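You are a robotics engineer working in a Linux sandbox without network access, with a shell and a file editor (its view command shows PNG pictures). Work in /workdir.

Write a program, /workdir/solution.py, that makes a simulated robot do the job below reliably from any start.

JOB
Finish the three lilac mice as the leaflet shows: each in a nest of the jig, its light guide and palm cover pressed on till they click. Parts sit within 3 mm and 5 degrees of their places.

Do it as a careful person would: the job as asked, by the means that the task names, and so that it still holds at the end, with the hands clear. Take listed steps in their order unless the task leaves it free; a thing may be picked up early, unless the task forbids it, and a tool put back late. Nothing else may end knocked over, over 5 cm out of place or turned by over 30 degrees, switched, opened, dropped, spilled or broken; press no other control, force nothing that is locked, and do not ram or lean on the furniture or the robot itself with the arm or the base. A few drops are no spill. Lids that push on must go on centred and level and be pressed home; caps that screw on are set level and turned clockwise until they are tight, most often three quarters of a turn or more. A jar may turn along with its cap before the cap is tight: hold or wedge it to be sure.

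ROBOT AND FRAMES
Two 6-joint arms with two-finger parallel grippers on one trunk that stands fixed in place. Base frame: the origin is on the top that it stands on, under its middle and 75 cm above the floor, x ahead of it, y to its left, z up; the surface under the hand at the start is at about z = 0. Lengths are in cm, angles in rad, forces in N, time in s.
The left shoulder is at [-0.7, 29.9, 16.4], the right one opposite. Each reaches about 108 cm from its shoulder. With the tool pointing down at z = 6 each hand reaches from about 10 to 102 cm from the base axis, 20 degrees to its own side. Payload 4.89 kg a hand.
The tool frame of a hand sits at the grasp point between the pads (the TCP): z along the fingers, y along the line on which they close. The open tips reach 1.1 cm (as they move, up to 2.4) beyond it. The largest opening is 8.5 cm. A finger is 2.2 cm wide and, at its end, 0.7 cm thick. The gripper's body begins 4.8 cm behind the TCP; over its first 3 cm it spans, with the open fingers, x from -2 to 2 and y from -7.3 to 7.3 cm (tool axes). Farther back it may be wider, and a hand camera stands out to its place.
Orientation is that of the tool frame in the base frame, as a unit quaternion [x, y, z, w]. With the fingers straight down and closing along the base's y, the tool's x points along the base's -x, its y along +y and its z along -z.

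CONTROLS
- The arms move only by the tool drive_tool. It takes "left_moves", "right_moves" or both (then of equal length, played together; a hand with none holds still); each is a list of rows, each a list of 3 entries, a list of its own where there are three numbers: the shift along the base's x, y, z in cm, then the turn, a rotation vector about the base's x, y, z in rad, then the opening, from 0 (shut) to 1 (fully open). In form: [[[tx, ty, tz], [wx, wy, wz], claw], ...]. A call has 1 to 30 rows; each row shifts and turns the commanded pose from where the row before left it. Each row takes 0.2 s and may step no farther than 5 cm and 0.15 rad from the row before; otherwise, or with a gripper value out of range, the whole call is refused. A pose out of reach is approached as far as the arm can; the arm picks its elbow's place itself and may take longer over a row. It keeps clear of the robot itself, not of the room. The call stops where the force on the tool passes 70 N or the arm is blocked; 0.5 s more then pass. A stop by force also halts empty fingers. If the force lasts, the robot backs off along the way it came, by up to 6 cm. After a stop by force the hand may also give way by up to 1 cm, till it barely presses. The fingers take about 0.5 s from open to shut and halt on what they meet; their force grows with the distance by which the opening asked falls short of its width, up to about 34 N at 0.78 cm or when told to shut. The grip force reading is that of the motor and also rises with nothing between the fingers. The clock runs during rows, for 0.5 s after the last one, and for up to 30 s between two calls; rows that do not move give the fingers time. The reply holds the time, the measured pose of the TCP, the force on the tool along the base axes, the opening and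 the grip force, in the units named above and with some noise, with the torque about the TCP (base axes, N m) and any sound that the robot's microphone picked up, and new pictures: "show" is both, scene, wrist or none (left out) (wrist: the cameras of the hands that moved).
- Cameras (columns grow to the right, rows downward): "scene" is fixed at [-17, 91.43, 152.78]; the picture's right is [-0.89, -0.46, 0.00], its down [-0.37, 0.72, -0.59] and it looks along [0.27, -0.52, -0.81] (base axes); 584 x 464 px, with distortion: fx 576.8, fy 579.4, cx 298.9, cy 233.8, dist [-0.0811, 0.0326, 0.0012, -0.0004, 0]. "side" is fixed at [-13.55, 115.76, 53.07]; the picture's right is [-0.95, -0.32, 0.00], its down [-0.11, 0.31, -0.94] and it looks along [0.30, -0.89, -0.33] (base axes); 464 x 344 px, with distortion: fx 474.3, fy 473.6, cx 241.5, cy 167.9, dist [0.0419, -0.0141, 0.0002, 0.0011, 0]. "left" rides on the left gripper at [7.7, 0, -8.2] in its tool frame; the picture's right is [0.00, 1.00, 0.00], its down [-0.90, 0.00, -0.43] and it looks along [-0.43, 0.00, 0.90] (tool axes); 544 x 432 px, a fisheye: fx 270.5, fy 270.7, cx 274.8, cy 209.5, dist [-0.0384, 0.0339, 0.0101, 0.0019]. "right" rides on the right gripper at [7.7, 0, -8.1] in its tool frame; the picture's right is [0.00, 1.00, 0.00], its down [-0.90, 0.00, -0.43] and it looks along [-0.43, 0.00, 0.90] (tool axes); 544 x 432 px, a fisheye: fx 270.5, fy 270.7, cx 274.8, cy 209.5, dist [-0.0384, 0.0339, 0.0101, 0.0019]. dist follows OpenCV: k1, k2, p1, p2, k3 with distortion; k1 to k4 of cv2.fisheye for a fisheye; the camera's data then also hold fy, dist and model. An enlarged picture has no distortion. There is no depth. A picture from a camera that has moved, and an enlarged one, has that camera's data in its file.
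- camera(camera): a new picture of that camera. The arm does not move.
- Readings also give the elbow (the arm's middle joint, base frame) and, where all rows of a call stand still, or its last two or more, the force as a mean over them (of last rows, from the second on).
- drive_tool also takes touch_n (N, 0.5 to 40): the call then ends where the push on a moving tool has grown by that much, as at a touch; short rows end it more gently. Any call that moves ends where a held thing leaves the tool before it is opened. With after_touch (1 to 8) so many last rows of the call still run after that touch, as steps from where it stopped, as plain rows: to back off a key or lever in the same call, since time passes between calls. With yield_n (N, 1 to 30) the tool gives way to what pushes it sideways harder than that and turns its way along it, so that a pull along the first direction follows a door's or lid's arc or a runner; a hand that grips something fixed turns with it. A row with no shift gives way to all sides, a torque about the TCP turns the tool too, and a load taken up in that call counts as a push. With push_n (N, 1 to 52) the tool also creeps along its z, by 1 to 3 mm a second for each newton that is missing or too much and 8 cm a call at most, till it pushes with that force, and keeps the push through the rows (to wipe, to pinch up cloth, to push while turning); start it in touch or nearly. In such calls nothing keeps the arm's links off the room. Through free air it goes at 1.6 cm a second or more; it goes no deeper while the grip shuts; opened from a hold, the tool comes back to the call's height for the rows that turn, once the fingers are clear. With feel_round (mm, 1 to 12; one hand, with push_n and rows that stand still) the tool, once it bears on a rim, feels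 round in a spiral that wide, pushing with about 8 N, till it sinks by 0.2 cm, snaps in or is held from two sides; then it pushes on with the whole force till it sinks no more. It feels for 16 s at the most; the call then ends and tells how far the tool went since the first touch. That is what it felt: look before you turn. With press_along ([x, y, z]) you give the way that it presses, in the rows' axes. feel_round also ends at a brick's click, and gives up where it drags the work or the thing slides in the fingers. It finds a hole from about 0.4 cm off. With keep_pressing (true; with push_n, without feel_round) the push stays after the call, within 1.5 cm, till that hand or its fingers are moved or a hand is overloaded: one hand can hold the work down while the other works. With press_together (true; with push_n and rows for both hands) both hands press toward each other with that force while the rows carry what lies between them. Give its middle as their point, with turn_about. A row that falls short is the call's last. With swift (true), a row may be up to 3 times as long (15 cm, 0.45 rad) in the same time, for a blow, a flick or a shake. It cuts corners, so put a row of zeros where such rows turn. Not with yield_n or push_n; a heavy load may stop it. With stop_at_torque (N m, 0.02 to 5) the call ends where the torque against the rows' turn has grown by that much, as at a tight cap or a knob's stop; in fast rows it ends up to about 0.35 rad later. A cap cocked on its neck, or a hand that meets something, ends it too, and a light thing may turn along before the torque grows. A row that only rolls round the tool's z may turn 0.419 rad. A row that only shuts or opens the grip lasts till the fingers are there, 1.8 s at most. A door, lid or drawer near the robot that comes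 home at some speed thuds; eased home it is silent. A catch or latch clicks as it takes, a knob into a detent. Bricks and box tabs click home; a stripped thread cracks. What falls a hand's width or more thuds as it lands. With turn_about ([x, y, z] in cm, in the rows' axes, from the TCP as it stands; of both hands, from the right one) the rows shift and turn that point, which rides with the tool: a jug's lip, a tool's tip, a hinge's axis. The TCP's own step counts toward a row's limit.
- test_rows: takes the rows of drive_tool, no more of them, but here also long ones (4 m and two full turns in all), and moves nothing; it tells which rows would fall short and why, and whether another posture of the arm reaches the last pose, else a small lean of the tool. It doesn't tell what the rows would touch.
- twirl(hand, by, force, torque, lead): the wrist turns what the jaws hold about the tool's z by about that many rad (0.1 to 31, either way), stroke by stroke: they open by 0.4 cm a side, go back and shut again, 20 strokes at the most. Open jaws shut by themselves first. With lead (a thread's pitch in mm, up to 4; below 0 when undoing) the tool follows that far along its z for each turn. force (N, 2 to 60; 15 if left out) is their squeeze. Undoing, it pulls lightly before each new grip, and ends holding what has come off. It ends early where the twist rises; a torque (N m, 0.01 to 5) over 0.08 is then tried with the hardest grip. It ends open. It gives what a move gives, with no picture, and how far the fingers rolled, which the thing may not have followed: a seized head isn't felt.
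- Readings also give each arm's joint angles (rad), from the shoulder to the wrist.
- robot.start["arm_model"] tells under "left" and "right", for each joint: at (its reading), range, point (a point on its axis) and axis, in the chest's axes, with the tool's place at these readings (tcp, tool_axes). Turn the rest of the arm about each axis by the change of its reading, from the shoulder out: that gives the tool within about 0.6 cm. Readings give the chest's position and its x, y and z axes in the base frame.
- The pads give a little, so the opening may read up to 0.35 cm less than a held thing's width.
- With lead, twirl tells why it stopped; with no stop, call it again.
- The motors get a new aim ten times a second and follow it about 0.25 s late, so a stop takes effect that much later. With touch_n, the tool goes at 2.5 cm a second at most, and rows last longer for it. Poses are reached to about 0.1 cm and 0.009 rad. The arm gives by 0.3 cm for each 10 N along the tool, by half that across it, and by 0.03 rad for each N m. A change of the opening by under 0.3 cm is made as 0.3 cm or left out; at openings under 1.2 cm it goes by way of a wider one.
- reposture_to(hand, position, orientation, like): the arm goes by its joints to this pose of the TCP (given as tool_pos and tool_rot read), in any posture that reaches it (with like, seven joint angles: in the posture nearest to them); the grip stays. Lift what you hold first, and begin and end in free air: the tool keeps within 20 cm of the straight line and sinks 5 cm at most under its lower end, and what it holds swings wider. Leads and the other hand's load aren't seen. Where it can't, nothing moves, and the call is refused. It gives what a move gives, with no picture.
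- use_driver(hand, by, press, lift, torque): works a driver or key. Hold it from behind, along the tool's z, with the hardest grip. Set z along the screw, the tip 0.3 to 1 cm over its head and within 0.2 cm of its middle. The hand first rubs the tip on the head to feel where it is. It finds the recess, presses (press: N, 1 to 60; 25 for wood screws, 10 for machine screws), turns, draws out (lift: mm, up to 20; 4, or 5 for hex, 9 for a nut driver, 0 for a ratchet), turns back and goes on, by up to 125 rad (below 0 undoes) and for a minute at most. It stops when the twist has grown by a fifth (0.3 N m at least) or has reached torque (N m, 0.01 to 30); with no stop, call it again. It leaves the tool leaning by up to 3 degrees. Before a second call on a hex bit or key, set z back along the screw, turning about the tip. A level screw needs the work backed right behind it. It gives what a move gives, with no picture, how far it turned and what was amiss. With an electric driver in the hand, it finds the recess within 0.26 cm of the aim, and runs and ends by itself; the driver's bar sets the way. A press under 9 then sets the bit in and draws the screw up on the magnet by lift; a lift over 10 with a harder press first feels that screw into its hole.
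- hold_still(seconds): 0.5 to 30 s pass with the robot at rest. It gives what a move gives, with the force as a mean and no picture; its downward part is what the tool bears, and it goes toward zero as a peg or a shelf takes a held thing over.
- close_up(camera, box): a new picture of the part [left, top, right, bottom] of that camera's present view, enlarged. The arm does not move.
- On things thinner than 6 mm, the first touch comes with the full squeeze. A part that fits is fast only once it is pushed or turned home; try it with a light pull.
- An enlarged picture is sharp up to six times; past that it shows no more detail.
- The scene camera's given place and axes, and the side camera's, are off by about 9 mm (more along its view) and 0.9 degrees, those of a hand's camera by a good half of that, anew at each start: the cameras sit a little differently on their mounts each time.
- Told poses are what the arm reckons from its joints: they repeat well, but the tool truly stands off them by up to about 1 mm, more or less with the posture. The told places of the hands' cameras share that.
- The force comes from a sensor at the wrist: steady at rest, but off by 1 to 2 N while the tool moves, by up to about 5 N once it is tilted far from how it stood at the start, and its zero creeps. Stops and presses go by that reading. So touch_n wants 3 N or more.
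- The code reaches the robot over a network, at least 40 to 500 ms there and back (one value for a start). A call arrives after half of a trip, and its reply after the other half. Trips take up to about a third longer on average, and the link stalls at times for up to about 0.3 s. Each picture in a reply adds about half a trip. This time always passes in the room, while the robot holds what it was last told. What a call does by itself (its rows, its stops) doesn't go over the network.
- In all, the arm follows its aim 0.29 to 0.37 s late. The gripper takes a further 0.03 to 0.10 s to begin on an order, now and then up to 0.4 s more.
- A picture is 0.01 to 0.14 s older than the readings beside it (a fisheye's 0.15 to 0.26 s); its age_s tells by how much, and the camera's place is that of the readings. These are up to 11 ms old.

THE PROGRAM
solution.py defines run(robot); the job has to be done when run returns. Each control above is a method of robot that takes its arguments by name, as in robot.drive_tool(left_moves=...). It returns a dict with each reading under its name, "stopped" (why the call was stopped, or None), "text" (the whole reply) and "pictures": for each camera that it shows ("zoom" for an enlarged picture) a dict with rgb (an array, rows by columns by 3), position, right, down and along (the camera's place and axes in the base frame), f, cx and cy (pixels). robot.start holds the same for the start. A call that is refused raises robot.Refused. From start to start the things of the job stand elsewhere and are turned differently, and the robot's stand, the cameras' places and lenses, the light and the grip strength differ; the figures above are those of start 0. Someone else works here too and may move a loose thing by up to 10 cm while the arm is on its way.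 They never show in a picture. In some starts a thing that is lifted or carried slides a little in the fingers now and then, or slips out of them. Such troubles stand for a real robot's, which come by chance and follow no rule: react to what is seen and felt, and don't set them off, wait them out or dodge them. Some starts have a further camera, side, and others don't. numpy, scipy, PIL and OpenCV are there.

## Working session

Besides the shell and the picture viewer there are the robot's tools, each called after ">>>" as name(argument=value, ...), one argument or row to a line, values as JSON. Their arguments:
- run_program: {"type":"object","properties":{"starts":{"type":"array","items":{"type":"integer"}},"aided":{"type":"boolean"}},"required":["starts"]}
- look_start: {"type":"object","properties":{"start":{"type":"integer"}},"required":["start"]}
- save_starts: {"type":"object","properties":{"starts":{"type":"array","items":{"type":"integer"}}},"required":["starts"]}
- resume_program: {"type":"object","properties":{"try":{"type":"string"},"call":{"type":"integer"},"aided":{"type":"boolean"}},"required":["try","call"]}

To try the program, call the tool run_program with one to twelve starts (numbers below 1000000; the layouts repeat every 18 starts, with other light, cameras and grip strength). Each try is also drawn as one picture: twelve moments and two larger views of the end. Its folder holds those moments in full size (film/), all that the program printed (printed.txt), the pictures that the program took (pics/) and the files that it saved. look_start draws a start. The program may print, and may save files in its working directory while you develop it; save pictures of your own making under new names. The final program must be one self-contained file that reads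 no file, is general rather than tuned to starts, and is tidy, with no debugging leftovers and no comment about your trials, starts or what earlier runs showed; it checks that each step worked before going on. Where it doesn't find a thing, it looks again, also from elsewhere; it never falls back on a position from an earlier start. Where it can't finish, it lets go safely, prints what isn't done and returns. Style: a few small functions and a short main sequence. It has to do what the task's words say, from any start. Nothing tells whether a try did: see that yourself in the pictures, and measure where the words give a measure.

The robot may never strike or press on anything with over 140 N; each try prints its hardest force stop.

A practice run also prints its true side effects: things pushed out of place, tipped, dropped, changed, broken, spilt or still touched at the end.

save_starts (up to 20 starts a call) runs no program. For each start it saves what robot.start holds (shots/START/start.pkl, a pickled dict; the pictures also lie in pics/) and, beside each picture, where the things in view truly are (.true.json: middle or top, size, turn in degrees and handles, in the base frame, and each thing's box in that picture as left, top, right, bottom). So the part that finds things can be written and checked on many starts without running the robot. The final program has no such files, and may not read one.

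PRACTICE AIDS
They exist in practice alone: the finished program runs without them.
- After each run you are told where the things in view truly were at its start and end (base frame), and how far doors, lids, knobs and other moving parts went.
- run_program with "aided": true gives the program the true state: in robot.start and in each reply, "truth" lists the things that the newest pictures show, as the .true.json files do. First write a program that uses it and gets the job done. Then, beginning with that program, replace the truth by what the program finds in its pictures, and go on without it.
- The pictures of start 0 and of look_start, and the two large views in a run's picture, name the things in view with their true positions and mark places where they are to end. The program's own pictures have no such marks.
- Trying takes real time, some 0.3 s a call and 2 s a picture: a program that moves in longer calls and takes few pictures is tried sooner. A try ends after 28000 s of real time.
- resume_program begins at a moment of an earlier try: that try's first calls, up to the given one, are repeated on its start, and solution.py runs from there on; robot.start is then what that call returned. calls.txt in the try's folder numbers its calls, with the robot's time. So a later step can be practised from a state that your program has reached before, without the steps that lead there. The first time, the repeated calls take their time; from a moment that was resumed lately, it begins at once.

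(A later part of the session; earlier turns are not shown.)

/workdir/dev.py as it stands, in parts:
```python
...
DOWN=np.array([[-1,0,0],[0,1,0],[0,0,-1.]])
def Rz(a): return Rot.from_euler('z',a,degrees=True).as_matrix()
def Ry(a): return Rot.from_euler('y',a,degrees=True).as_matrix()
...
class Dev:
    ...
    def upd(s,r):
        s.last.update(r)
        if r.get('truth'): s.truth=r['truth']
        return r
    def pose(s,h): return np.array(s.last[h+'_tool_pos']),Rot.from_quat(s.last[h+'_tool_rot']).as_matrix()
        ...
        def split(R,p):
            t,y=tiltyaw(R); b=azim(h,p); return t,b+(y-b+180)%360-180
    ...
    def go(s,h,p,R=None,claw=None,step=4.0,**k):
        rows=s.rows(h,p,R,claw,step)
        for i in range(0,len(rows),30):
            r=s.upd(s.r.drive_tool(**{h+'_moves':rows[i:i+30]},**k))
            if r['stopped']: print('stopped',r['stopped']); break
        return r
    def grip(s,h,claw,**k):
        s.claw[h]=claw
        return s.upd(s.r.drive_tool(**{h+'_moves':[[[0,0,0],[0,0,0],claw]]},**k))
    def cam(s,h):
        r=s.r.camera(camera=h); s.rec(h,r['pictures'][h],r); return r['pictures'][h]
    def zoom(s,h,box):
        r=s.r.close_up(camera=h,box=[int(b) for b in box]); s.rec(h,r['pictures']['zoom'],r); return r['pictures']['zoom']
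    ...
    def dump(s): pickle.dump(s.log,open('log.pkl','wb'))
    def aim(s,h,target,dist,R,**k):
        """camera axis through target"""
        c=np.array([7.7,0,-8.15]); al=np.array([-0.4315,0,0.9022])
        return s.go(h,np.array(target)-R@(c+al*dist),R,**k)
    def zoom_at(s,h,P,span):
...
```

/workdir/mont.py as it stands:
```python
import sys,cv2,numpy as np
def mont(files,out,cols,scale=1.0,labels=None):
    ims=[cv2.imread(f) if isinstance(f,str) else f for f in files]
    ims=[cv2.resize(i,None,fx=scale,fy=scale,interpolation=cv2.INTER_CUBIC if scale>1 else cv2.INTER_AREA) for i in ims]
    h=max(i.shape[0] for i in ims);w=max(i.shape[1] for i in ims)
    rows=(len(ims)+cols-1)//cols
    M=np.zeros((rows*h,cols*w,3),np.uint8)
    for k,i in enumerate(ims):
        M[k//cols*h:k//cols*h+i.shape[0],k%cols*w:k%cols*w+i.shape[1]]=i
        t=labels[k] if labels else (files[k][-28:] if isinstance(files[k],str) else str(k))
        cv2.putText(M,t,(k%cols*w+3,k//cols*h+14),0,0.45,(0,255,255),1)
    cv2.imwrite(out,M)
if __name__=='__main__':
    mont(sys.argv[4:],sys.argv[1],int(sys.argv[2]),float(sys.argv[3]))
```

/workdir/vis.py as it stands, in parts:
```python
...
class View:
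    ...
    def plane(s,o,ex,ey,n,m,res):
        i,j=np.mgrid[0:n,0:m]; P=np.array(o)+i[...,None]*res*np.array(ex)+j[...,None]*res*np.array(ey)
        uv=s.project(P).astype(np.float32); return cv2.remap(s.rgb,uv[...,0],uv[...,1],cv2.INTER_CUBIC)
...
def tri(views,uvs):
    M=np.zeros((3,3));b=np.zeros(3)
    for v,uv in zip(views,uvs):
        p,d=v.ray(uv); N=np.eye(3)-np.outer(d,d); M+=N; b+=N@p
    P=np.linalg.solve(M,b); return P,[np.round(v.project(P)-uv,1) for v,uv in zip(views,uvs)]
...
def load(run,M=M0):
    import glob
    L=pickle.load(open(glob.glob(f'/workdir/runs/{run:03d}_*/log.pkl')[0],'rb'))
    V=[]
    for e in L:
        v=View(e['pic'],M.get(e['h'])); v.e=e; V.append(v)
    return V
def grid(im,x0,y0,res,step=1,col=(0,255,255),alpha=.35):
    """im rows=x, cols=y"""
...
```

>>> run_program(
  starts=[0],
  aided=true,
)

```text
start 0: the program ran to its end; ended at 97 s after 49 calls; force stops 0; side effects: none; picture: runs/006_start0/film.png
truly, at the start (base frame, cm): bare lilac mouse middle [26.8, 18.0, 1.9], turned -22.0 degrees; bare lilac mouse middle [42.2, 19.2, 1.9], turned -19.0 degrees; bare lilac mouse middle [23.6, 35.3, 1.9], turned 176.0 degrees; pink light guide middle [28.8, -33.8, 1.6], turned -90.0 degrees; lilac palm cover middle [28.0, -43.6, 1.6], turned -89.0 degrees; pink light guide middle [37.0, -33.8, 1.6], turned -90.0 degrees; lilac palm cover middle [36.7, -42.6, 1.6], turned -92.0 degrees; pink light guide middle [45.2, -33.8, 1.6], turned -90.0 degrees; lilac palm cover middle [45.7, -42.6, 1.6], turned -82.0 degrees; left mouse button middle [43.1, 16.1, 2.7], turned to -0.0 degrees (shut 0.0, open 1.0); yellow speed button middle [41.9, 18.3, 3.4], slid to -0.0 (shut 0.0, open 0.1);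 scroll wheel middle [41.1, 16.0, 2.4], turned to -0.0 degrees (shut 0.0, open 360.0); yellow thumb button middle [44.7, 17.0, 2.2], slid to -0.0 (shut 0.0, open 0.1); leaflet middle [65.3, -10.2, 13.3], turned -90.0 degrees; right mouse button middle [39.6, 17.3, 2.7], turned to -0.0 degrees (shut 0.0, open 1.0); yellow thumb button middle [29.2, 15.7, 2.2], slid to -0.0 (shut 0.0, open 0.1)
truly, at the end (base frame, cm): bare lilac mouse middle [26.8, 18.0, 1.9], turned -22.0 degrees; bare lilac mouse middle [42.2, 19.2, 1.9], turned -19.0 degrees; bare lilac mouse middle [23.6, 35.3, 1.9], turned 176.0 degrees; pink light guide middle [28.8, -33.8, 1.6], turned -90.0 degrees; lilac palm cover middle [28.0, -43.6, 1.6], turned -89.0 degrees; pink light guide middle [37.0, -33.8, 1.6], turned -90.0 degrees; lilac palm cover middle [36.7, -42.6, 1.6], turned -92.0 degrees; pink light guide middle [45.2, -33.8, 1.6], turned -90.0 degrees; lilac palm cover middle [45.7, -42.6, 1.6], turned -82.0 degrees; yellow speed button middle [41.9, 18.3, 3.4], slid to -0.0 (shut 0.0, open 0.1); left mouse button middle [43.1, 16.1, 2.7], turned to -0.0 degrees (shut 0.0, open 1.0); right mouse button middle [39.6, 17.3, 2.7], turned to -0.0 degrees (shut 0.0, open 1.0); scroll wheel middle [41.1, 16.0, 2.4], turned to -0.0 degrees (shut 0.0, open 360.0); yellow thumb button middle [29.2, 15.7, 2.2], slid to -0.0 (shut 0.0, open 0.1); yellow speed button middle [26.4, 17.1, 3.4], slid to -0.0 (shut 0.0, open 0.1); left mouse button middle [27.5, 14.9, 2.7], turned to -0.0 degrees (shut 0.0, open 1.0)
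truly, parts that move: left mouse button turns from 0 (shut) to 1 (open) degrees: -0 at the start, -0 to -0 on the way, -0 at the end; yellow speed button slides from 0 (shut) to 1 (open) mm: -0 at the start, -0 to -0 on the way, -0 at the end; scroll wheel turns from 0 (shut) to 360 (open) degrees: -0 at the start, -0 to -0 on the way, -0 at the end; yellow thumb button slides from 0 (shut) to 1 (open) mm: -0 at the start, -0 to -0 on the way, -0 at the end; right mouse button turns from 0 (shut) to 1 (open) degrees: -0 at the start, -0 to -0 on the way, -0 at the end; left mouse button turns from 0 (shut) to 1 (open) degrees: -0 at the start, -0 to -0 on the way, -0 at the end; left mouse button turns from 0 (shut) to 1 (open) degrees: -0 at the start, -0 to -0 on the way, -0 at the end
-109 -50 [44.81 26.93  7.67] [-0.358, 0.199, 0.0, 2.197, 1.742, 0.937, -2.485]
-109 -30 [43.54 23.08  8.97] [-0.147, 0.033, 0.0, 2.278, 2.047, 1.108, -2.114]
-64 -45 [38.82 26.09  8.5 ] [-0.536, -0.319, 0.0, 2.775, 2.379, 0.789, -1.684]
-19 -45 [34.94 21.79 20.28] [0.089, -0.719, 0.0, 2.77, 2.826, 1.398, -0.168]
71 -45 [39.69 11.95  8.28] [0.775, 0.356, 0.0, 1.972, 1.922, 2.267, 2.166]
-199 -45 [49.44 16.89 13.94] [0.274, 0.546, 0.0, 1.405, 1.171, 1.613, 3.061]
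-150 -40 [48.33 22.74  8.96] [-0.038, 0.368, 0.0, 1.819, 1.548, 1.258, -2.756]
0 -50 [ 34.19 -41.26  24.06]
90 -50 [ 34.19 -41.5   23.94]
130 -40 [ 51.36 -49.46   9.39]
-90 -45 [ 36.81 -28.64   8.65]
```

```bash
cd /workdir; cat > t.py <<'E'
from vis import *
from mont import mont
V=load(6)
ims=[(255*(v.rgb[...,::-1]/255.)**.55).astype(np.uint8) for v in V]
mont([ims[i][90:460] for i in (0,1,2,4,6,10,11,12)],'v/a.png',3,1.1)
E
python3 t.py
```

```text
(no output)
```

View /workdir/v/a.png

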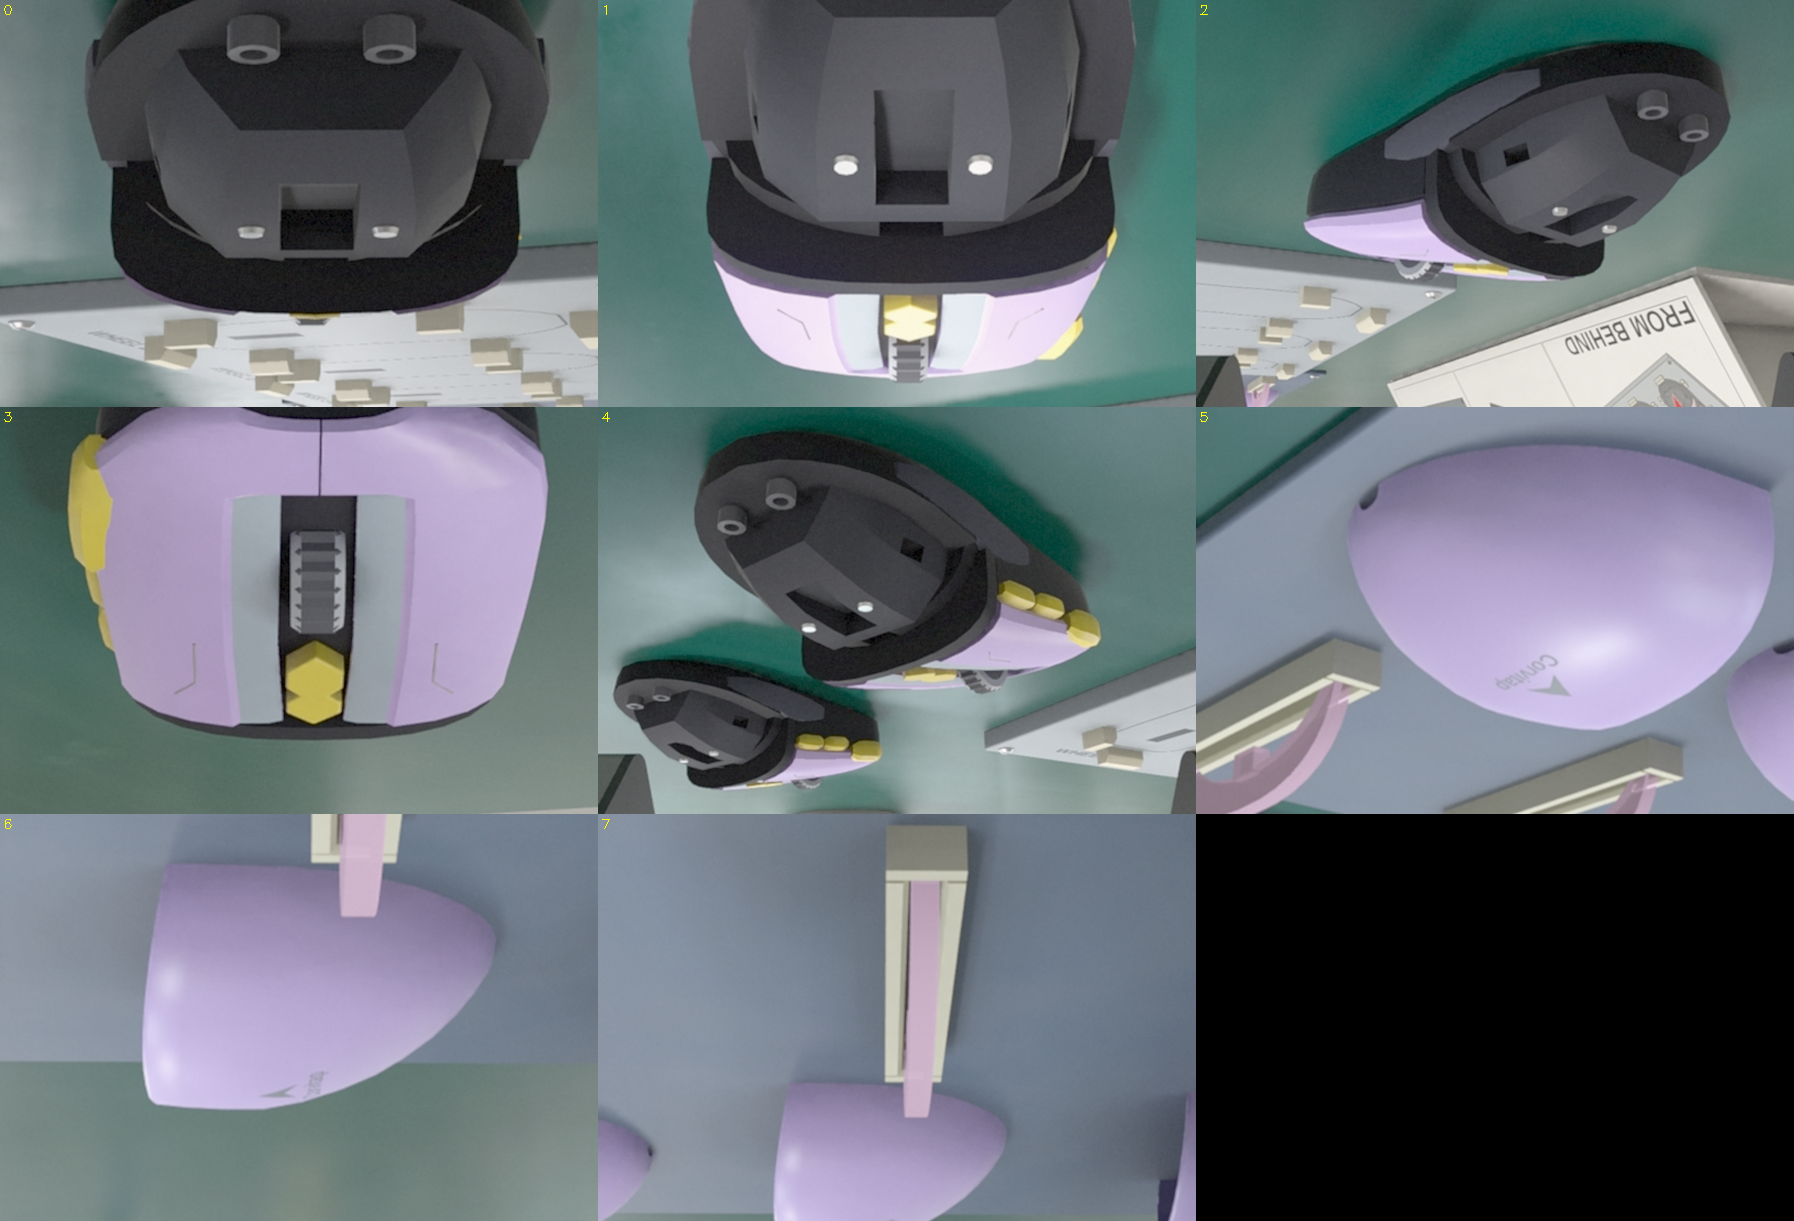

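```bash
cd /workdir; cat > t.py <<'E'
from vis import *
np.set_printoptions(suppress=True,linewidth=200,precision=2)
A=load(3);B=load(6)
def loc(P):
    R=Rot.from_euler('z',71,degrees=True).as_matrix(); return R.T@(P-[42.2,19.2,0])
def a(i,u,v): return A[i],np.array([u-544*(i%3),v-544*(i//3)],float)
def b(k,u,v): i=(0,1,2,4,6)[k]; return B[i],np.array([(u-598*(k%3))/1.1,(v-407*(k//3))/1.1+90])
F={'dotL':[a(0,244,367),a(1,790,359),a(3,365,859),a(6,315,1317),b(0,385,233),b(1,980,166)],
'dotR':[a(0,308,367),a(1,850,359),a(3,369,803),a(6,247,1317),b(0,251,233),b(1,845,166)],
'bossL':[a(0,249,443),a(3,439,830),a(6,313,1201),b(0,389,54)],
'bossR':[a(0,302,443),a(3,445,783),a(6,249,1201),b(0,253,54)],
'lilacRR':[a(0,381,287),a(3,290,728),a(4,835,755),b(2,1422,203),a(5,1263,819)],
'lilacRL':[a(0,174,287),a(5,1469,819),b(4,999,603)],
'tip':[a(0,276,70),a(1,821,58),a(2,1367,82),b(3,321,419)],
'slotfront':[a(0,276,99),a(1,821,98),a(2,1367,127),b(3,319,495)],
'ytipF':[a(0,276,208),a(1,821,225),a(3,212,834),a(5,1366,890),b(3,315,642)],
'ytipR':[a(0,276,280),a(1,821,297),a(3,282,842),a(5,1366,831),b(3,314,723)],
'greyRR':[a(0,316,287),a(3,289,793),a(5,1327,829),b(1,832,295)],
'shellR corner':[b(0,101,161),b(1,702,141),b(2,1450,150)],
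'wall baseR':[b(0,113,166),b(1,712,157),b(2,1438,149)],
'humpTopRear R':[b(0,240,129),b(1,837,16),b(2,1630,160)],
'humpTopFront R':[b(0,220,256),b(1,818,220),b(2,1520,236)],
'slot R':[b(0,283,259),b(1,880,236)],
}
for k,o in F.items():
    P,r=tri(*zip(*o)); print(k,loc(P),np.abs(r).max())
def show(v,o,ex,ey,n,m,res):
    R=Rot.from_euler('z',71,degrees=True).as_matrix()
    im=v.plane(R@o+[42.2,19.2,0],R@ex,R@ey,n,m,res); return (255*(im[...,::-1]/255.)**.55).astype(np.uint8)
res=.0125
i1=grid(show(B[0],[1.0,-4,0],[0,0,1],[0,1,0],340,640,res),0,-4,res,.5)
i2=grid(show(B[1],[1.0,-4,0],[0,0,1],[0,1,0],340,640,res),0,-4,res,.5)
i3=grid(show(A[7],[-1,-4,2.6],[1,0,0],[0,1,0],340,640,res),-1,-4,res,.5)
i4=grid(show(A[4],[-3,3.15,0],[0,0,1],[1,0,0],340,640,res),0,-3,res,.5)
cv2.imwrite('v/a.png',np.vstack([np.hstack([i1,i2]),np.hstack([i3,i4])]))
E
python3 t.py
```

```text
dotL [ 2.65 -1.1   2.94] 1.2
dotR [2.67 0.79 2.93] 1.3
bossL [ 5.28 -1.01  1.23] 1.2
bossR [5.3  0.68 1.24] 0.8
lilacRR [0.28 3.02 2.7 ] 4.3
lilacRL [ 0.22 -3.23  2.7 ] 3.4
tip [-6.45 -0.09  1.7 ] 0.9
slotfront [-5.44 -0.1   2.21] 0.5
ytipF [-2.05 -0.12  3.09] 4.7
ytipR [ 0.1  -0.13  3.64] 2.5
greyRR [0.24 1.11 3.52] 8.8
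shellR corner [1.4  3.11 1.57] 5.2
wall baseR [0.86 3.03 1.43] 2.0
humpTopRear R [4.76 0.83 2.14] 6.4
humpTopFront R [1.76 1.22 3.24] 11.6
slot R [0.74 0.34 2.88] 0.6
```

View /workdir/v/a.png

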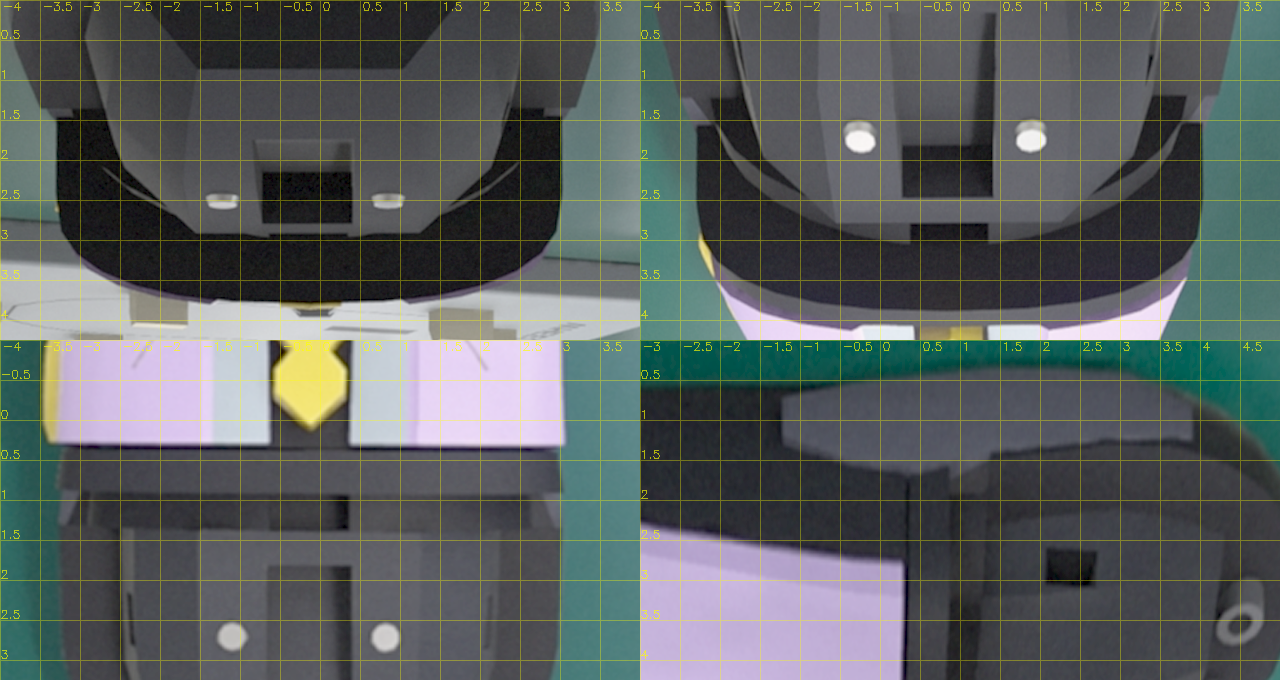

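```bash
cd /workdir; cat > t.py <<'E'
from vis import *
from mont import mont
V=load(5); A=load(3); B=load(6)
res=.008
ims=[]
# side block rear (y=+3.4): project on plane y=inner face
ims.append(grid(V[14].plane([37.72+1.5,-10.07-3.32,.89-.4],[0,0,1],[1,0,0],220,440,res)[...,::-1].copy(),-.4,1.5,res,.5))
ims.append(grid(V[14].plane([37.72+1.5,-10.07-4.15,.89-.4],[0,0,1],[1,0,0],220,440,res)[...,::-1].copy(),-.4,1.5,res,.5))
ims.append(grid(V[13].plane([37.72+1.5,-10.07+3.32,.89-.4],[0,0,1],[1,0,0],220,440,res)[...,::-1].copy(),-.4,1.5,res,.5))
a=np.hstack(ims)
g=grid(A[13].plane([36.85,-33.85-4.2,0],[0,0,1],[0,1,0],420,1050,res)[...,::-1].copy(),0,-4.2,res,.5)
cv2.imwrite('v/a.png',np.vstack([a,np.pad(g,((0,0),(0,270),(0,0)))]))
np.set_printoptions(suppress=True,precision=2)
def a(i,u,v): k=i-8; return A[i],np.array([(u-490*(k%4))/.9,(v-490*(k//4))/.9],float)
for k,o in {'holder corner':[a(9,545,218),a(11,1524,211),a(13,543,698),a(19,1707,1430)],'holder corner2':[a(9,918,273),a(11,1892,261),a(13,911,738),a(19,1762,1057)],
 'logo tip':[a(8,258,189),a(10,1235,225),a(12,254,741),a(14,1185,772),a(18,1185,1228)],
 'logo L':[a(8,237,222),a(10,1216,251),a(12,234,761),a(14,1216,791),a(18,1217,1249)],
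 'logo R':[a(8,279,224),a(10,1258,253),a(12,279,762),a(14,1218,753),a(18,1219,1208)]}.items():
    P,r=tri(*zip(*o)); print(k,P,np.abs(r).max())
E
python3 t.py
```

```text
holder corner [ 36.57 -37.58   1.08] 1.7
holder corner2 [ 37.61 -30.27   1.1 ] 1.7
logo tip [ 35.76 -42.69   2.86] 2.9
logo L [ 36.32 -43.11   2.79] 3.6
logo R [ 36.36 -42.34   2.76] 2.5
```

View /workdir/v/a.png

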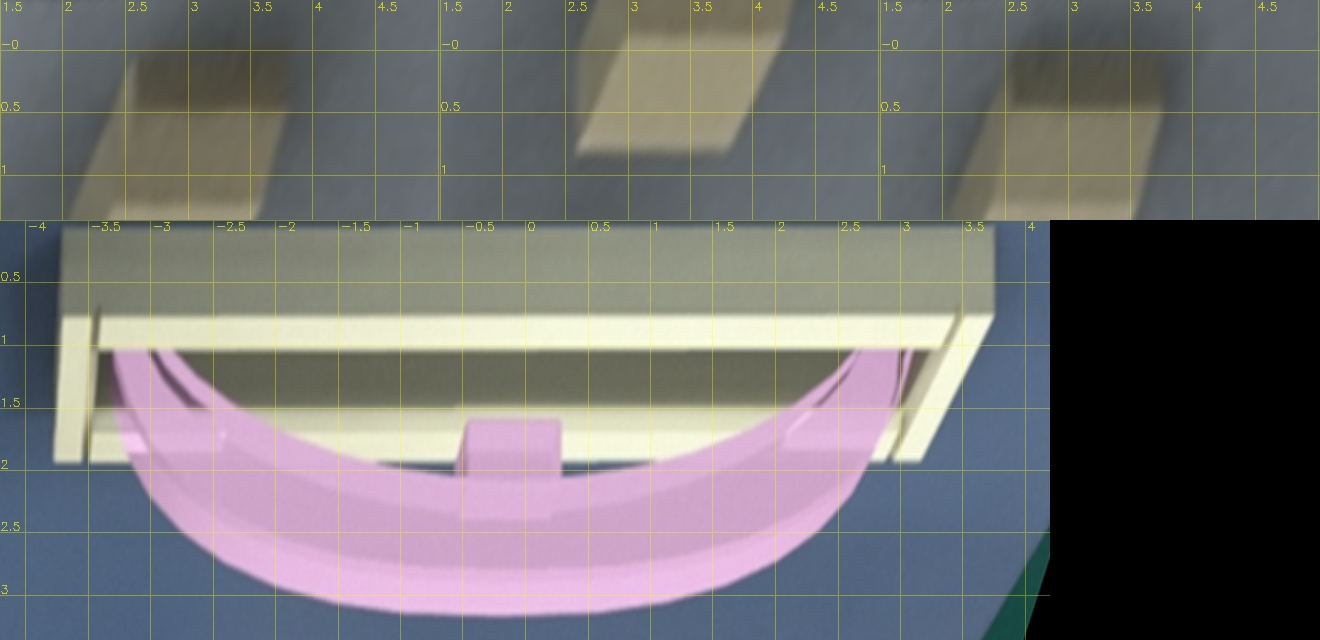

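```bash
cd /workdir; cat >> dev.py <<'E'
def brief(r,h,tag=''):
    extra=[l for l in r['text'].split('\n') if not l.startswith(('left_','right_','chest','time'))]
    print(tag,'t',r['time'],'p',r[h+'_tool_pos'],'F',r[h+'_ft_force'],'T',r[h+'_torque'],'w',r[h+'_width'],'g',r[h+'_grasp_force'],'|',r['stopped'],'|',' '.join(extra)[:300])
def things(d,name): return [(t['centre'],t.get('yaw'),t.get('tilt')) for t in d.truth if name in t['name']] if isinstance(d.truth,list) else d.truth
E
cat > solution.py <<'E'
import sys; sys.path.insert(0,'/workdir')
from dev import *
def run(robot):
    d=Dev(robot); h='left'
    for claw in(0,0.4/8.5,0.4,6.6/8.5,1):
        d.go(h,[37,-10,4.2 if claw<.5 else 3.6],DOWN,claw=claw); d.grip(h,claw)
        r=d.go(h,[37,-10,1.5],step=.1,touch_n=4); brief(r,h,'touch')
        d.go(h,[37,-10,6])
    d.go(h,[40,10,15])
    R=Rz(71); m=np.array([42.28,19.08,0])
    T=R@Ry(20)@DOWN; tip=np.array([1.2,0,.65])
    p=m+R@tip-T[:,2]*1.75
    d.go(h,p+[0,0,8],T); d.cam(h); d.go(h,p,T); d.cam(h); r=d.grip(h,0); brief(r,h,'grip')
    r=d.go(h,p+[0,0,10]); brief(r,h,'lift'); d.cam(h); d.zoom(h,[140,100,410,370])
    T=Ry(20)@DOWN; p=np.array([37.72,-10.07,.89])+tip-T[:,2]*1.75
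    d.go(h,p+[0,0,10],T); d.go(h,p+[0,0,1.5],T); d.cam(h)
    r=d.go(h,p-[0,0,.5],T,step=.2,touch_n=6); brief(r,h,'set'); print(p)
    r=d.grip(h,.92); brief(r,h,'open'); d.go(h,p+[0,0,10]); d.zoom(h,[140,100,410,370]); print(things(d,'mouse'))
    d.go(h,[37,20,25],DOWN)
    h='right'; T=Rz(90)@DOWN; g=np.array([37.08,-33.9,2.8])
    p=g+[0,0,2.4-.45]
    d.go(h,p+[0,0,6],T,claw=.25); d.go(h,p,T); d.cam(h); r=d.grip(h,0); brief(r,h,'grip')
    r=d.go(h,p+[0,0,8]); brief(r,h,'lift'); d.zoom(h,[215,200,335,320])
    p=np.array([37.72+1.2,-10.07,.89+3.75+2.4-.45])
    d.go(h,p+[0,0,6],T); d.go(h,p+[0,0,2],T); d.zoom(h,[175,170,375,370])
    d.aim('left',[39,-10,5],20,Rz(-70)@Ry(-35)@DOWN); d.zoom_at('left',[39,-10,5],9)
    r=d.go(h,p,T,step=.1,touch_n=4); brief(r,h,'set'); print(p); d.zoom_at('left',[39,-10,5],9); print(things(d,'guide'))
    r=d.grip(h,.15); brief(r,h,'open'); d.zoom_at('left',[39,-10,5],9); print(things(d,'guide'))
    d.go(h,p+[0,0,2],T); d.go(h,p+[0.5,0,2],T,claw=0); d.zoom_at('left',[39,-10,5],9)
    r=d.go(h,p+[.5,0,0],T,step=.1,touch_n=4); brief(r,h,'touch')
    for k in range(12):
        r=d.upd(robot.drive_tool(right_moves=[[[0,0,-.1],[0,0,0],0]])); brief(r,h,'press')
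        if r['right_ft_force'][2]>40: break
    d.zoom_at('left',[39,-10,5],9); print(things(d,'guide'))
    d.go(h,p+[0,0,6],T); d.zoom_at('left',[39,-10,5],9); print(things(d,'guide'))
    d.dump()
E
```

```text
(no output)
```

>>> run_program(
  starts=[0],
  aided=true,
)

```text
start 0: the program ran to its end; ended at 116 s after 71 calls; force stops 0; side effects: none; picture: runs/007_start0/film.png
truly, at the start (base frame, cm): bare lilac mouse middle [26.8, 18.0, 1.9], turned -22.0 degrees; bare lilac mouse middle [42.2, 19.2, 1.9], turned -19.0 degrees; bare lilac mouse middle [23.6, 35.3, 1.9], turned 176.0 degrees; pink light guide middle [28.8, -33.8, 1.6], turned -90.0 degrees; lilac palm cover middle [28.0, -43.6, 1.6], turned -89.0 degrees; pink light guide middle [37.0, -33.8, 1.6], turned -90.0 degrees; lilac palm cover middle [36.7, -42.6, 1.6], turned -92.0 degrees; pink light guide middle [45.2, -33.8, 1.6], turned -90.0 degrees; lilac palm cover middle [45.7, -42.6, 1.6], turned -82.0 degrees; left mouse button middle [43.1, 16.1, 2.7], turned to -0.0 degrees (shut 0.0, open 1.0); yellow speed button middle [41.9, 18.3, 3.4], slid to -0.0 (shut 0.0, open 0.1); scroll wheel middle [41.1, 16.0, 2.4], turned to -0.0 degrees (shut 0.0, open 360.0); yellow thumb button middle [44.7, 17.0, 2.2], slid to -0.0 (shut 0.0, open 0.1); leaflet middle [65.3, -10.2, 13.3], turned -90.0 degrees; right mouse button middle [39.6, 17.3, 2.7], turned to -0.0 degrees (shut 0.0, open 1.0); yellow thumb button middle [29.2, 15.7, 2.2], slid to -0.0 (shut 0.0, open 0.1)
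truly, at the end (base frame, cm): bare lilac mouse middle [26.8, 18.0, 1.9], turned -22.0 degrees; bare lilac mouse middle [37.6, -9.8, 2.9], turned -90.0 degrees; bare lilac mouse middle [23.6, 35.3, 1.9], turned 176.0 degrees; pink light guide middle [28.8, -33.8, 1.6], turned -90.0 degrees; lilac palm cover middle [28.0, -43.6, 1.6], turned -89.0 degrees; pink light guide middle [40.2, -10.0, 4.2], turned -87.0 degrees; lilac palm cover middle [36.7, -42.6, 1.6], turned -92.0 degrees; pink light guide middle [45.2, -33.8, 1.6], turned -90.0 degrees; lilac palm cover middle [45.7, -42.6, 1.6], turned -82.0 degrees; yellow speed button middle [36.6, -9.8, 4.4], slid to -0.0 (shut 0.0, open 0.1); left mouse button middle [34.9, -11.6, 3.7], turned to -0.0 degrees (shut 0.0, open 1.0); right mouse button middle [35.0, -8.0, 3.7], turned to -0.0 degrees (shut 0.0, open 1.0); yellow thumb button middle [36.3, -12.9, 3.2], slid to -0.0 (shut 0.0, open 0.1); scroll wheel middle [34.1, -9.8, 3.4], turned to -0.0 degrees (shut 0.0, open 360.0); left mouse button middle [27.5, 14.9, 2.7], turned to -0.0 degrees (shut 0.0, open 1.0); yellow thumb button middle [29.2, 15.7, 2.2], slid to -0.0 (shut 0.0, open 0.1)
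truly, parts that move: left mouse button turns from 0 (shut) to 1 (open) degrees: -0 at the start, -0 to -0 on the way, -0 at the end; yellow speed button slides from 0 (shut) to 1 (open) mm: -0 at the start, -0 to -0 on the way, -0 at the end; scroll wheel turns from 0 (shut) to 360 (open) degrees: -0 at the start, -0 to -0 on the way, -0 at the end; yellow thumb button slides from 0 (shut) to 1 (open) mm: -0 at the start, -0 to -0 on the way, -0 at the end; right mouse button turns from 0 (shut) to 1 (open) degrees: -0 at the start, -0 to -0 on the way, -0 at the end; scroll wheel turns from 0 (shut) to 360 (open) degrees: -0 at the start, -0 to -0 on the way, -0 at the end; left mouse button turns from 0 (shut) to 1 (open) degrees: -0 at the start, -0 to -0 on the way, -0 at the end; left mouse button turns from 0 (shut) to 1 (open) degrees: -0 at the start, -0 to -0 on the way, -0 at the end
ked; the commanded pose now lies on the row's line, as far along as the tool got | right joints allow a turn about the tool's z of: [4.014, -1.92] stopped in row 17 (right hand): the force on the tool changed by as much as was asked; the commanded pose now lies on the row's line, as far along as the tool got
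press t 99.5 p [39.46, -10.07, 7.18] F [-0.4, -0.2, 3.3] T [-0.03, 0.04, 0.03] w 0.0 g 28.0 | None | right joints allow a turn about the tool's z of: [4.014, -1.92]
press t 100.7 p [39.46, -10.07, 7.18] F [-0.9, -0.7, 6.3] T [-0.04, 0.07, 0.03] w 0.0 g 26.9 | None | right joints allow a turn about the tool's z of: [4.014, -1.92]
press t 102.0 p [39.47, -10.07, 7.19] F [-1.3, -1.0, 8.8] T [-0.05, 0.1, 0.03] w 0.0 g 27.6 | None | right joints allow a turn about the tool's z of: [4.014, -1.92]
press t 103.2 p [39.49, -10.06, 7.19] F [-1.6, -1.3, 11.7] T [-0.07, 0.13, 0.03] w 0.0 g 27.0 | None | right joints allow a turn about the tool's z of: [4.014, -1.92]
press t 104.5 p [39.55, -10.05, 7.21] F [-1.7, -1.8, 14.3] T [-0.06, 0.14, 0.03] w 0.0 g 27.7 | None | right joints allow a turn about the tool's z of: [4.014, -1.92]
press t 105.6 p [39.47, -10.06, 7.18] F [-2.5, -0.8, 16.0] T [-0.02, 0.15, 0.04] w 0.0 g 27.7 | None | right joints allow a turn about the tool's z of: [4.014, -1.92]
press t 106.8 p [39.54, -10.08, 7.22] F [-2.5, -2.2, 19.1] T [-0.12, 0.19, 0.04] w 0.0 g 27.2 | None | right joints allow a turn about the tool's z of: [4.014, -1.92]
press t 108.1 p [39.49, -10.07, 7.21] F [-3.3, -0.9, 21.3] T [-0.14, 0.23, 0.04] w 0.0 g 27.3 | None | right joints allow a turn about the tool's z of: [4.014, -1.92]
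press t 109.3 p [39.5, -10.07, 7.21] F [-2.7, -1.7, 23.9] T [-0.09, 0.25, 0.03] w 0.0 g 27.4 | None | right joints allow a turn about the tool's z of: [4.014, -1.92]
press t 110.5 p [39.5, -10.07, 7.21] F [-3.0, -2.1, 26.4] T [-0.12, 0.3, 0.03] w 0.0 g 27.2 | None | right joints allow a turn about the tool's z of: [4.014, -1.92]
press t 111.8 p [39.5, -10.07, 7.21] F [-3.5, -2.5, 29.0] T [-0.1, 0.33, 0.03] w 0.0 g 27.6 | None | right joints allow a turn about the tool's z of: [4.014, -1.92]
press t 113.0 p [39.51, -10.06, 7.21] F [-4.6, -2.8, 32.0] T [-0.11, 0.28, 0.04] w 0.0 g 26.9 | None | right joints allow a turn about the tool's z of: [4.014, -1.92]
[([28.8, -33.8, 1.6], -90.0, 0), ([38.8, -10.1, 4.1], -91.0, 12), ([45.2, -33.8, 1.6], -90.0, 0)]
[([28.8, -33.8, 1.6], -90.0, 0), ([40.2, -10.0, 4.2], -87.0, 82), ([45.2, -33.8, 1.6], -90.0, 0)]
```

```bash
cd /workdir; sed -i "s/if not l.startswith(('left_','right_','chest','time'))/if not l.startswith(('left_','right_','chest','time','left joints','right joints'))/; s/' '.join(extra)\[:300\]/' '.join(extra)[:110]/; s/r\['stopped'\],'|',/str(r['stopped'])[:20],'|',/; s/print('stopped',r\['stopped'\]); break/break/" dev.py; grep -v "^press\|^stopped" runs/007_start0/printed.txt | cut -c1-150; python3 - <<'E'
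from vis import *
from mont import mont
V=load(7)
mont([v.rgb[...,::-1] for v in V[1:]],'v/a.png',5,.7)
E
```

```text
touch t 6.7 p [37.02, -10.05, 3.4] F [0.3, 0.1, 0.5] T [-0.01, 0.06, 0.02] w 0.0 g 24.2 | stopped in row 11 (left hand): the force on the tool changed
touch t 14.0 p [37.05, -9.97, 3.46] F [0.0, -0.2, 0.7] T [0.02, -0.01, 0.01] w 0.38 g 0.1 | stopped in row 10 (left hand): the force on the tool chang
touch t 21.4 p [37.0, -10.05, 3.35] F [0.1, 0.1, 0.9] T [0.0, 0.01, 0.01] w 3.39 g 0.0 | stopped in row 11 (left hand): the force on the tool changed 
touch t 29.0 p [37.02, -9.93, 2.75] F [0.0, -0.2, 0.6] T [0.02, 0.02, 0.0] w 6.61 g 0.2 | stopped in row 12 (left hand): the force on the tool changed
touch t 38.2 p [37.08, -10.02, 2.1] F [-0.3, -0.1, 0.9] T [-0.02, -0.05, 0.0] w 8.5 g 0.7 | stopped in row 19 (left hand): the force on the tool chang
grip t 49.7 p [42.84, 20.76, 2.32] F [0.8, 0.2, 1.5] T [0.02, 0.12, -0.01] w 6.54 g 33.4 | None | left joints allow a turn about the tool's z of: [4.1
lift t 51.3 p [42.92, 20.8, 12.26] F [0.3, 0.2, -0.6] T [0.01, 0.06, -0.03] w 6.54 g 33.7 | None | left joints allow a turn about the tool's z of: [4.
set t 60.6 p [39.47, -10.04, 3.57] F [-1.6, 0.0, -1.1] T [0.01, 0.07, -0.02] w 6.54 g 34.1 | stopped in row 9 (left hand): the force on the tool chang
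[ 39.51853525 -10.07         3.18446209]
open t 62.0 p [39.56, -10.13, 3.63] F [0.3, 0.0, 0.1] T [-0.01, 0.05, -0.02] w 7.84 g 0.1 | None | left joints allow a turn about the tool's z of: [3.
[([26.8, 18.0, 1.9], -22.0, 0), ([37.6, -10.0, 2.9], -92.0, 0), ([23.6, 35.3, 1.9], 176.0, 0), ([35.0, -8.1, 3.7], None, None), ([34.9, -11.7, 3.7], N
grip t 73.8 p [37.03, -33.82, 4.75] F [0.0, 0.0, 0.8] T [0.01, -0.01, 0.03] w 0.35 g 30.1 | None | right joints allow a turn about the tool's z of: [4
lift t 75.4 p [37.16, -33.94, 12.77] F [-0.3, 0.3, 0.0] T [-0.05, -0.03, 0.0] w 0.35 g 29.5 | None | right joints allow a turn about the tool's z of: 
set t 88.6 p [38.97, -10.15, 7.35] F [0.0, 0.3, 1.0] T [-0.03, -0.02, 0.02] w 0.35 g 29.7 | stopped in row 16 (right hand): the force on the tool chan
[ 38.92 -10.07   6.59]
[([28.8, -33.8, 1.6], -90.0, 0), ([38.9, -10.1, 4.2], -90.0, 1), ([45.2, -33.8, 1.6], -90.0, 0)]
open t 90.5 p [38.97, -10.15, 7.34] F [0.0, 0.5, 0.6] T [-0.06, 0.0, 0.02] w 1.29 g 0.1 | None | right joints allow a turn about the tool's z of: [4.0
[([28.8, -33.8, 1.6], -90.0, 0), ([38.8, -10.1, 4.1], -92.0, 17), ([45.2, -33.8, 1.6], -90.0, 0)]
touch t 98.3 p [39.46, -10.08, 7.19] F [0.2, 0.0, 0.9] T [-0.03, 0.0, 0.01] w 0.0 g 27.3 | stopped in row 17 (right hand): the force on the tool chang
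[([28.8, -33.8, 1.6], -90.0, 0), ([38.8, -10.1, 4.1], -91.0, 12), ([45.2, -33.8, 1.6], -90.0, 0)]
[([28.8, -33.8, 1.6], -90.0, 0), ([40.2, -10.0, 4.2], -87.0, 82), ([45.2, -33.8, 1.6], -90.0, 0)]
```

View /workdir/v/a.png

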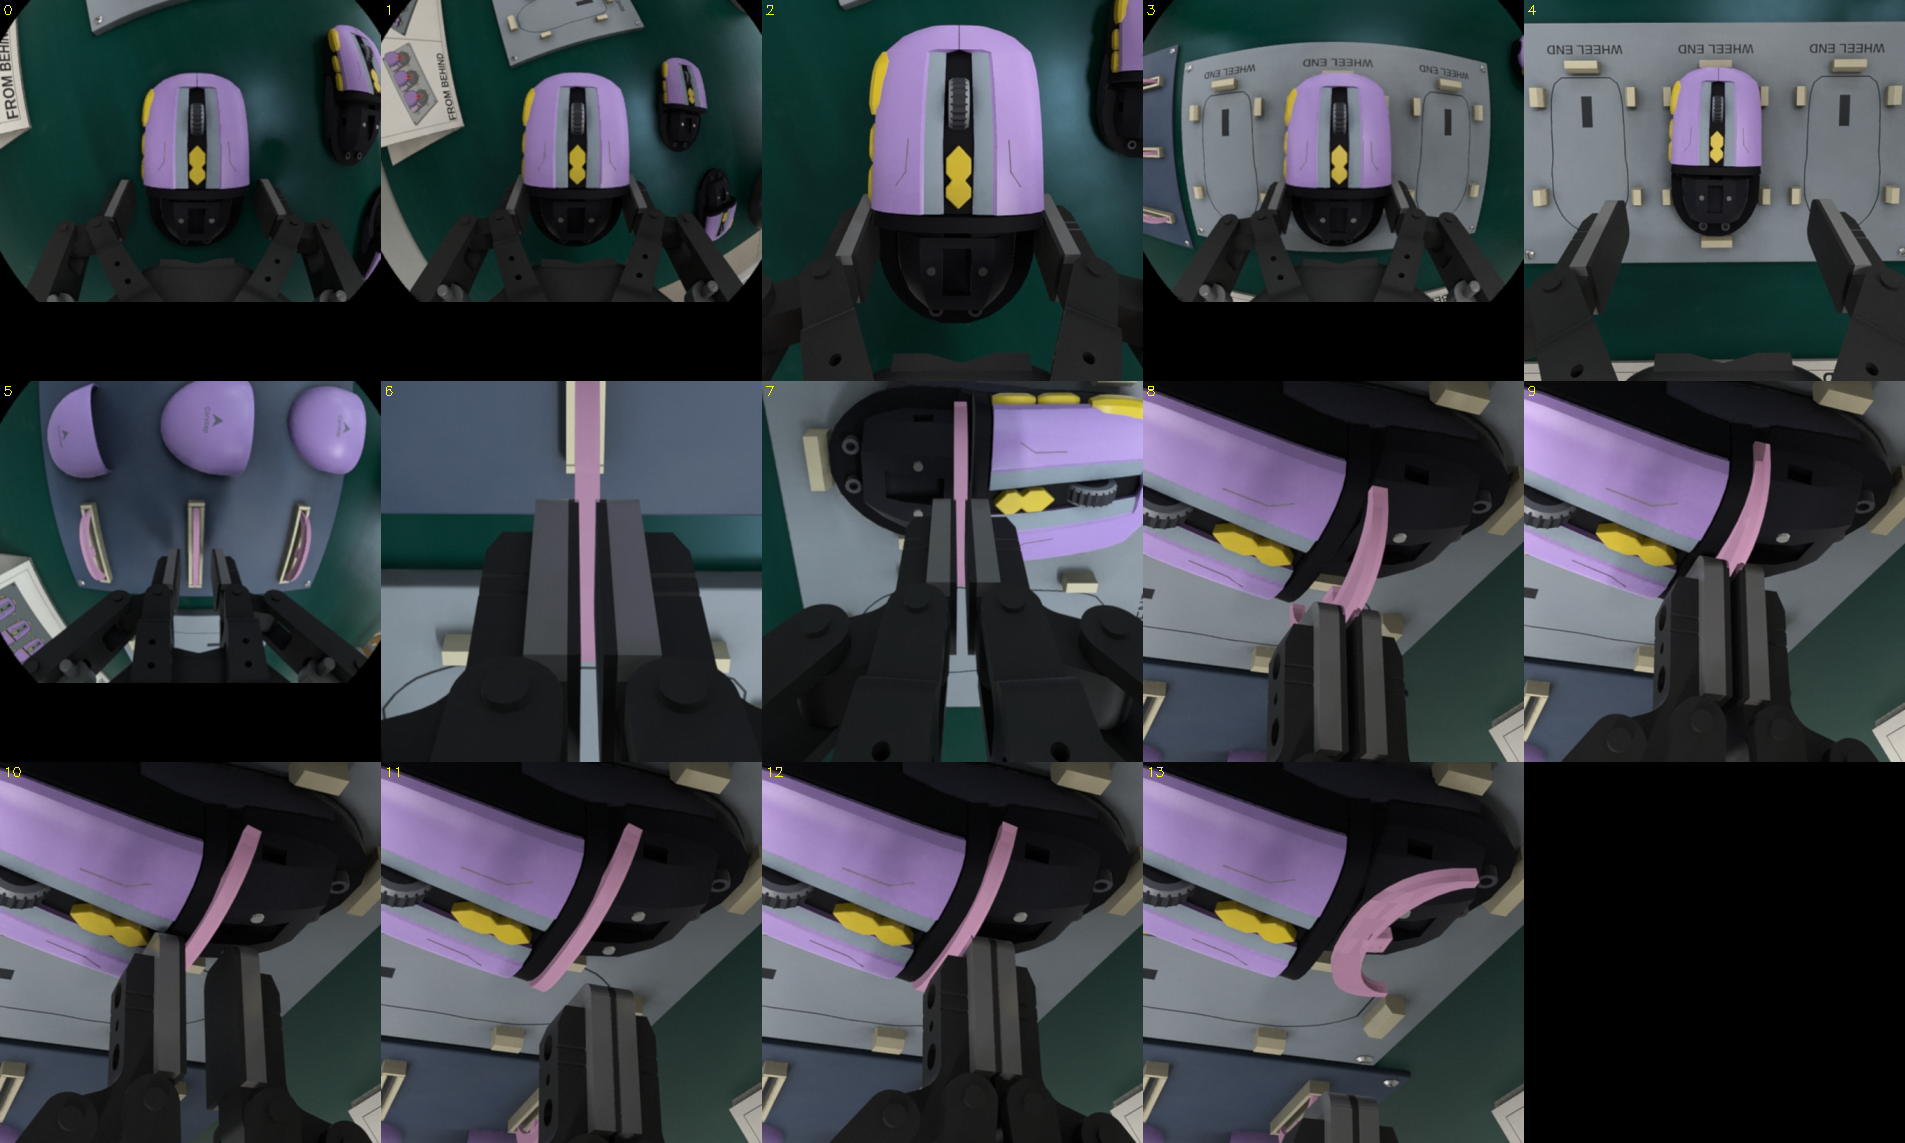

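```bash
cd /workdir; grep -n "" runs/007_start0/calls.txt | sed -n '36,48p' | cut -d: -f2 | tr '\n' ';'; cat > solution.py <<'E'
import sys; sys.path.insert(0,'/workdir')
from dev import *
def run(robot):
    d=Dev(robot); h='right'
    p0,R0=d.pose(h); c=np.zeros(3)
    def step(v,n=1,still=0):
        nonlocal c
        r=d.upd(robot.drive_tool(right_moves=[[(np.array(v)/n).tolist(),[0,0,0],1]]*n+[[[0,0,0],[0,0,0],1]]*still)); c=c+v
        p,R=d.pose(h); print(v,'err',np.round(p-p0-c,2),np.round(Rot.from_matrix(R@R0.T).as_rotvec(),4),r['time'])
    step([-5,30,-15],12); step([0,0,0]); step([0,0,0],1,5)
    for k in range(5): step([.05,0,0])
    for k in range(6): step([-.05,0,0])
    for k in range(4): step([0,.05,0])
    for k in range(5): step([0,-.05,0])
    step([0,0,2]);step([0,0,-1]);step([0,0,-1]);step([0,0,-.2]);step([0,0,-.2]);step([0,0,2]);step([0,0,-2],10)
    step([3,0,0]);step([-3,0,0]);step([0,3,0]);step([0,-3,0]);step([0,0,3]);step([0,0,-3])
    r=robot.hold_still(seconds=2); d.upd(r); print(d.pose(h)[0]-p0-c); print(r['text'])
    print(robot.test_rows(right_moves=[[[0,80,0],[0,0,0],1],[[0,20,0],[0,0,1],1]]))
    print(robot.test_rows(right_moves=[[[0,8,0],[0,0,0],1]]))
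E
```

```text
36 64.0 s close_up;37 67.0 s drive_tool;38 70.5 s drive_tool;39 71.9 s drive_tool;40 72.2 s camera;41 73.8 s drive_tool;42 75.4 s drive_tool;43 75.7 s close_up;44 78.2 s drive_tool;45 79.6 s drive_tool;46 79.9 s close_up;47 84.0 s drive_tool;48 84.3 s close_up;
```

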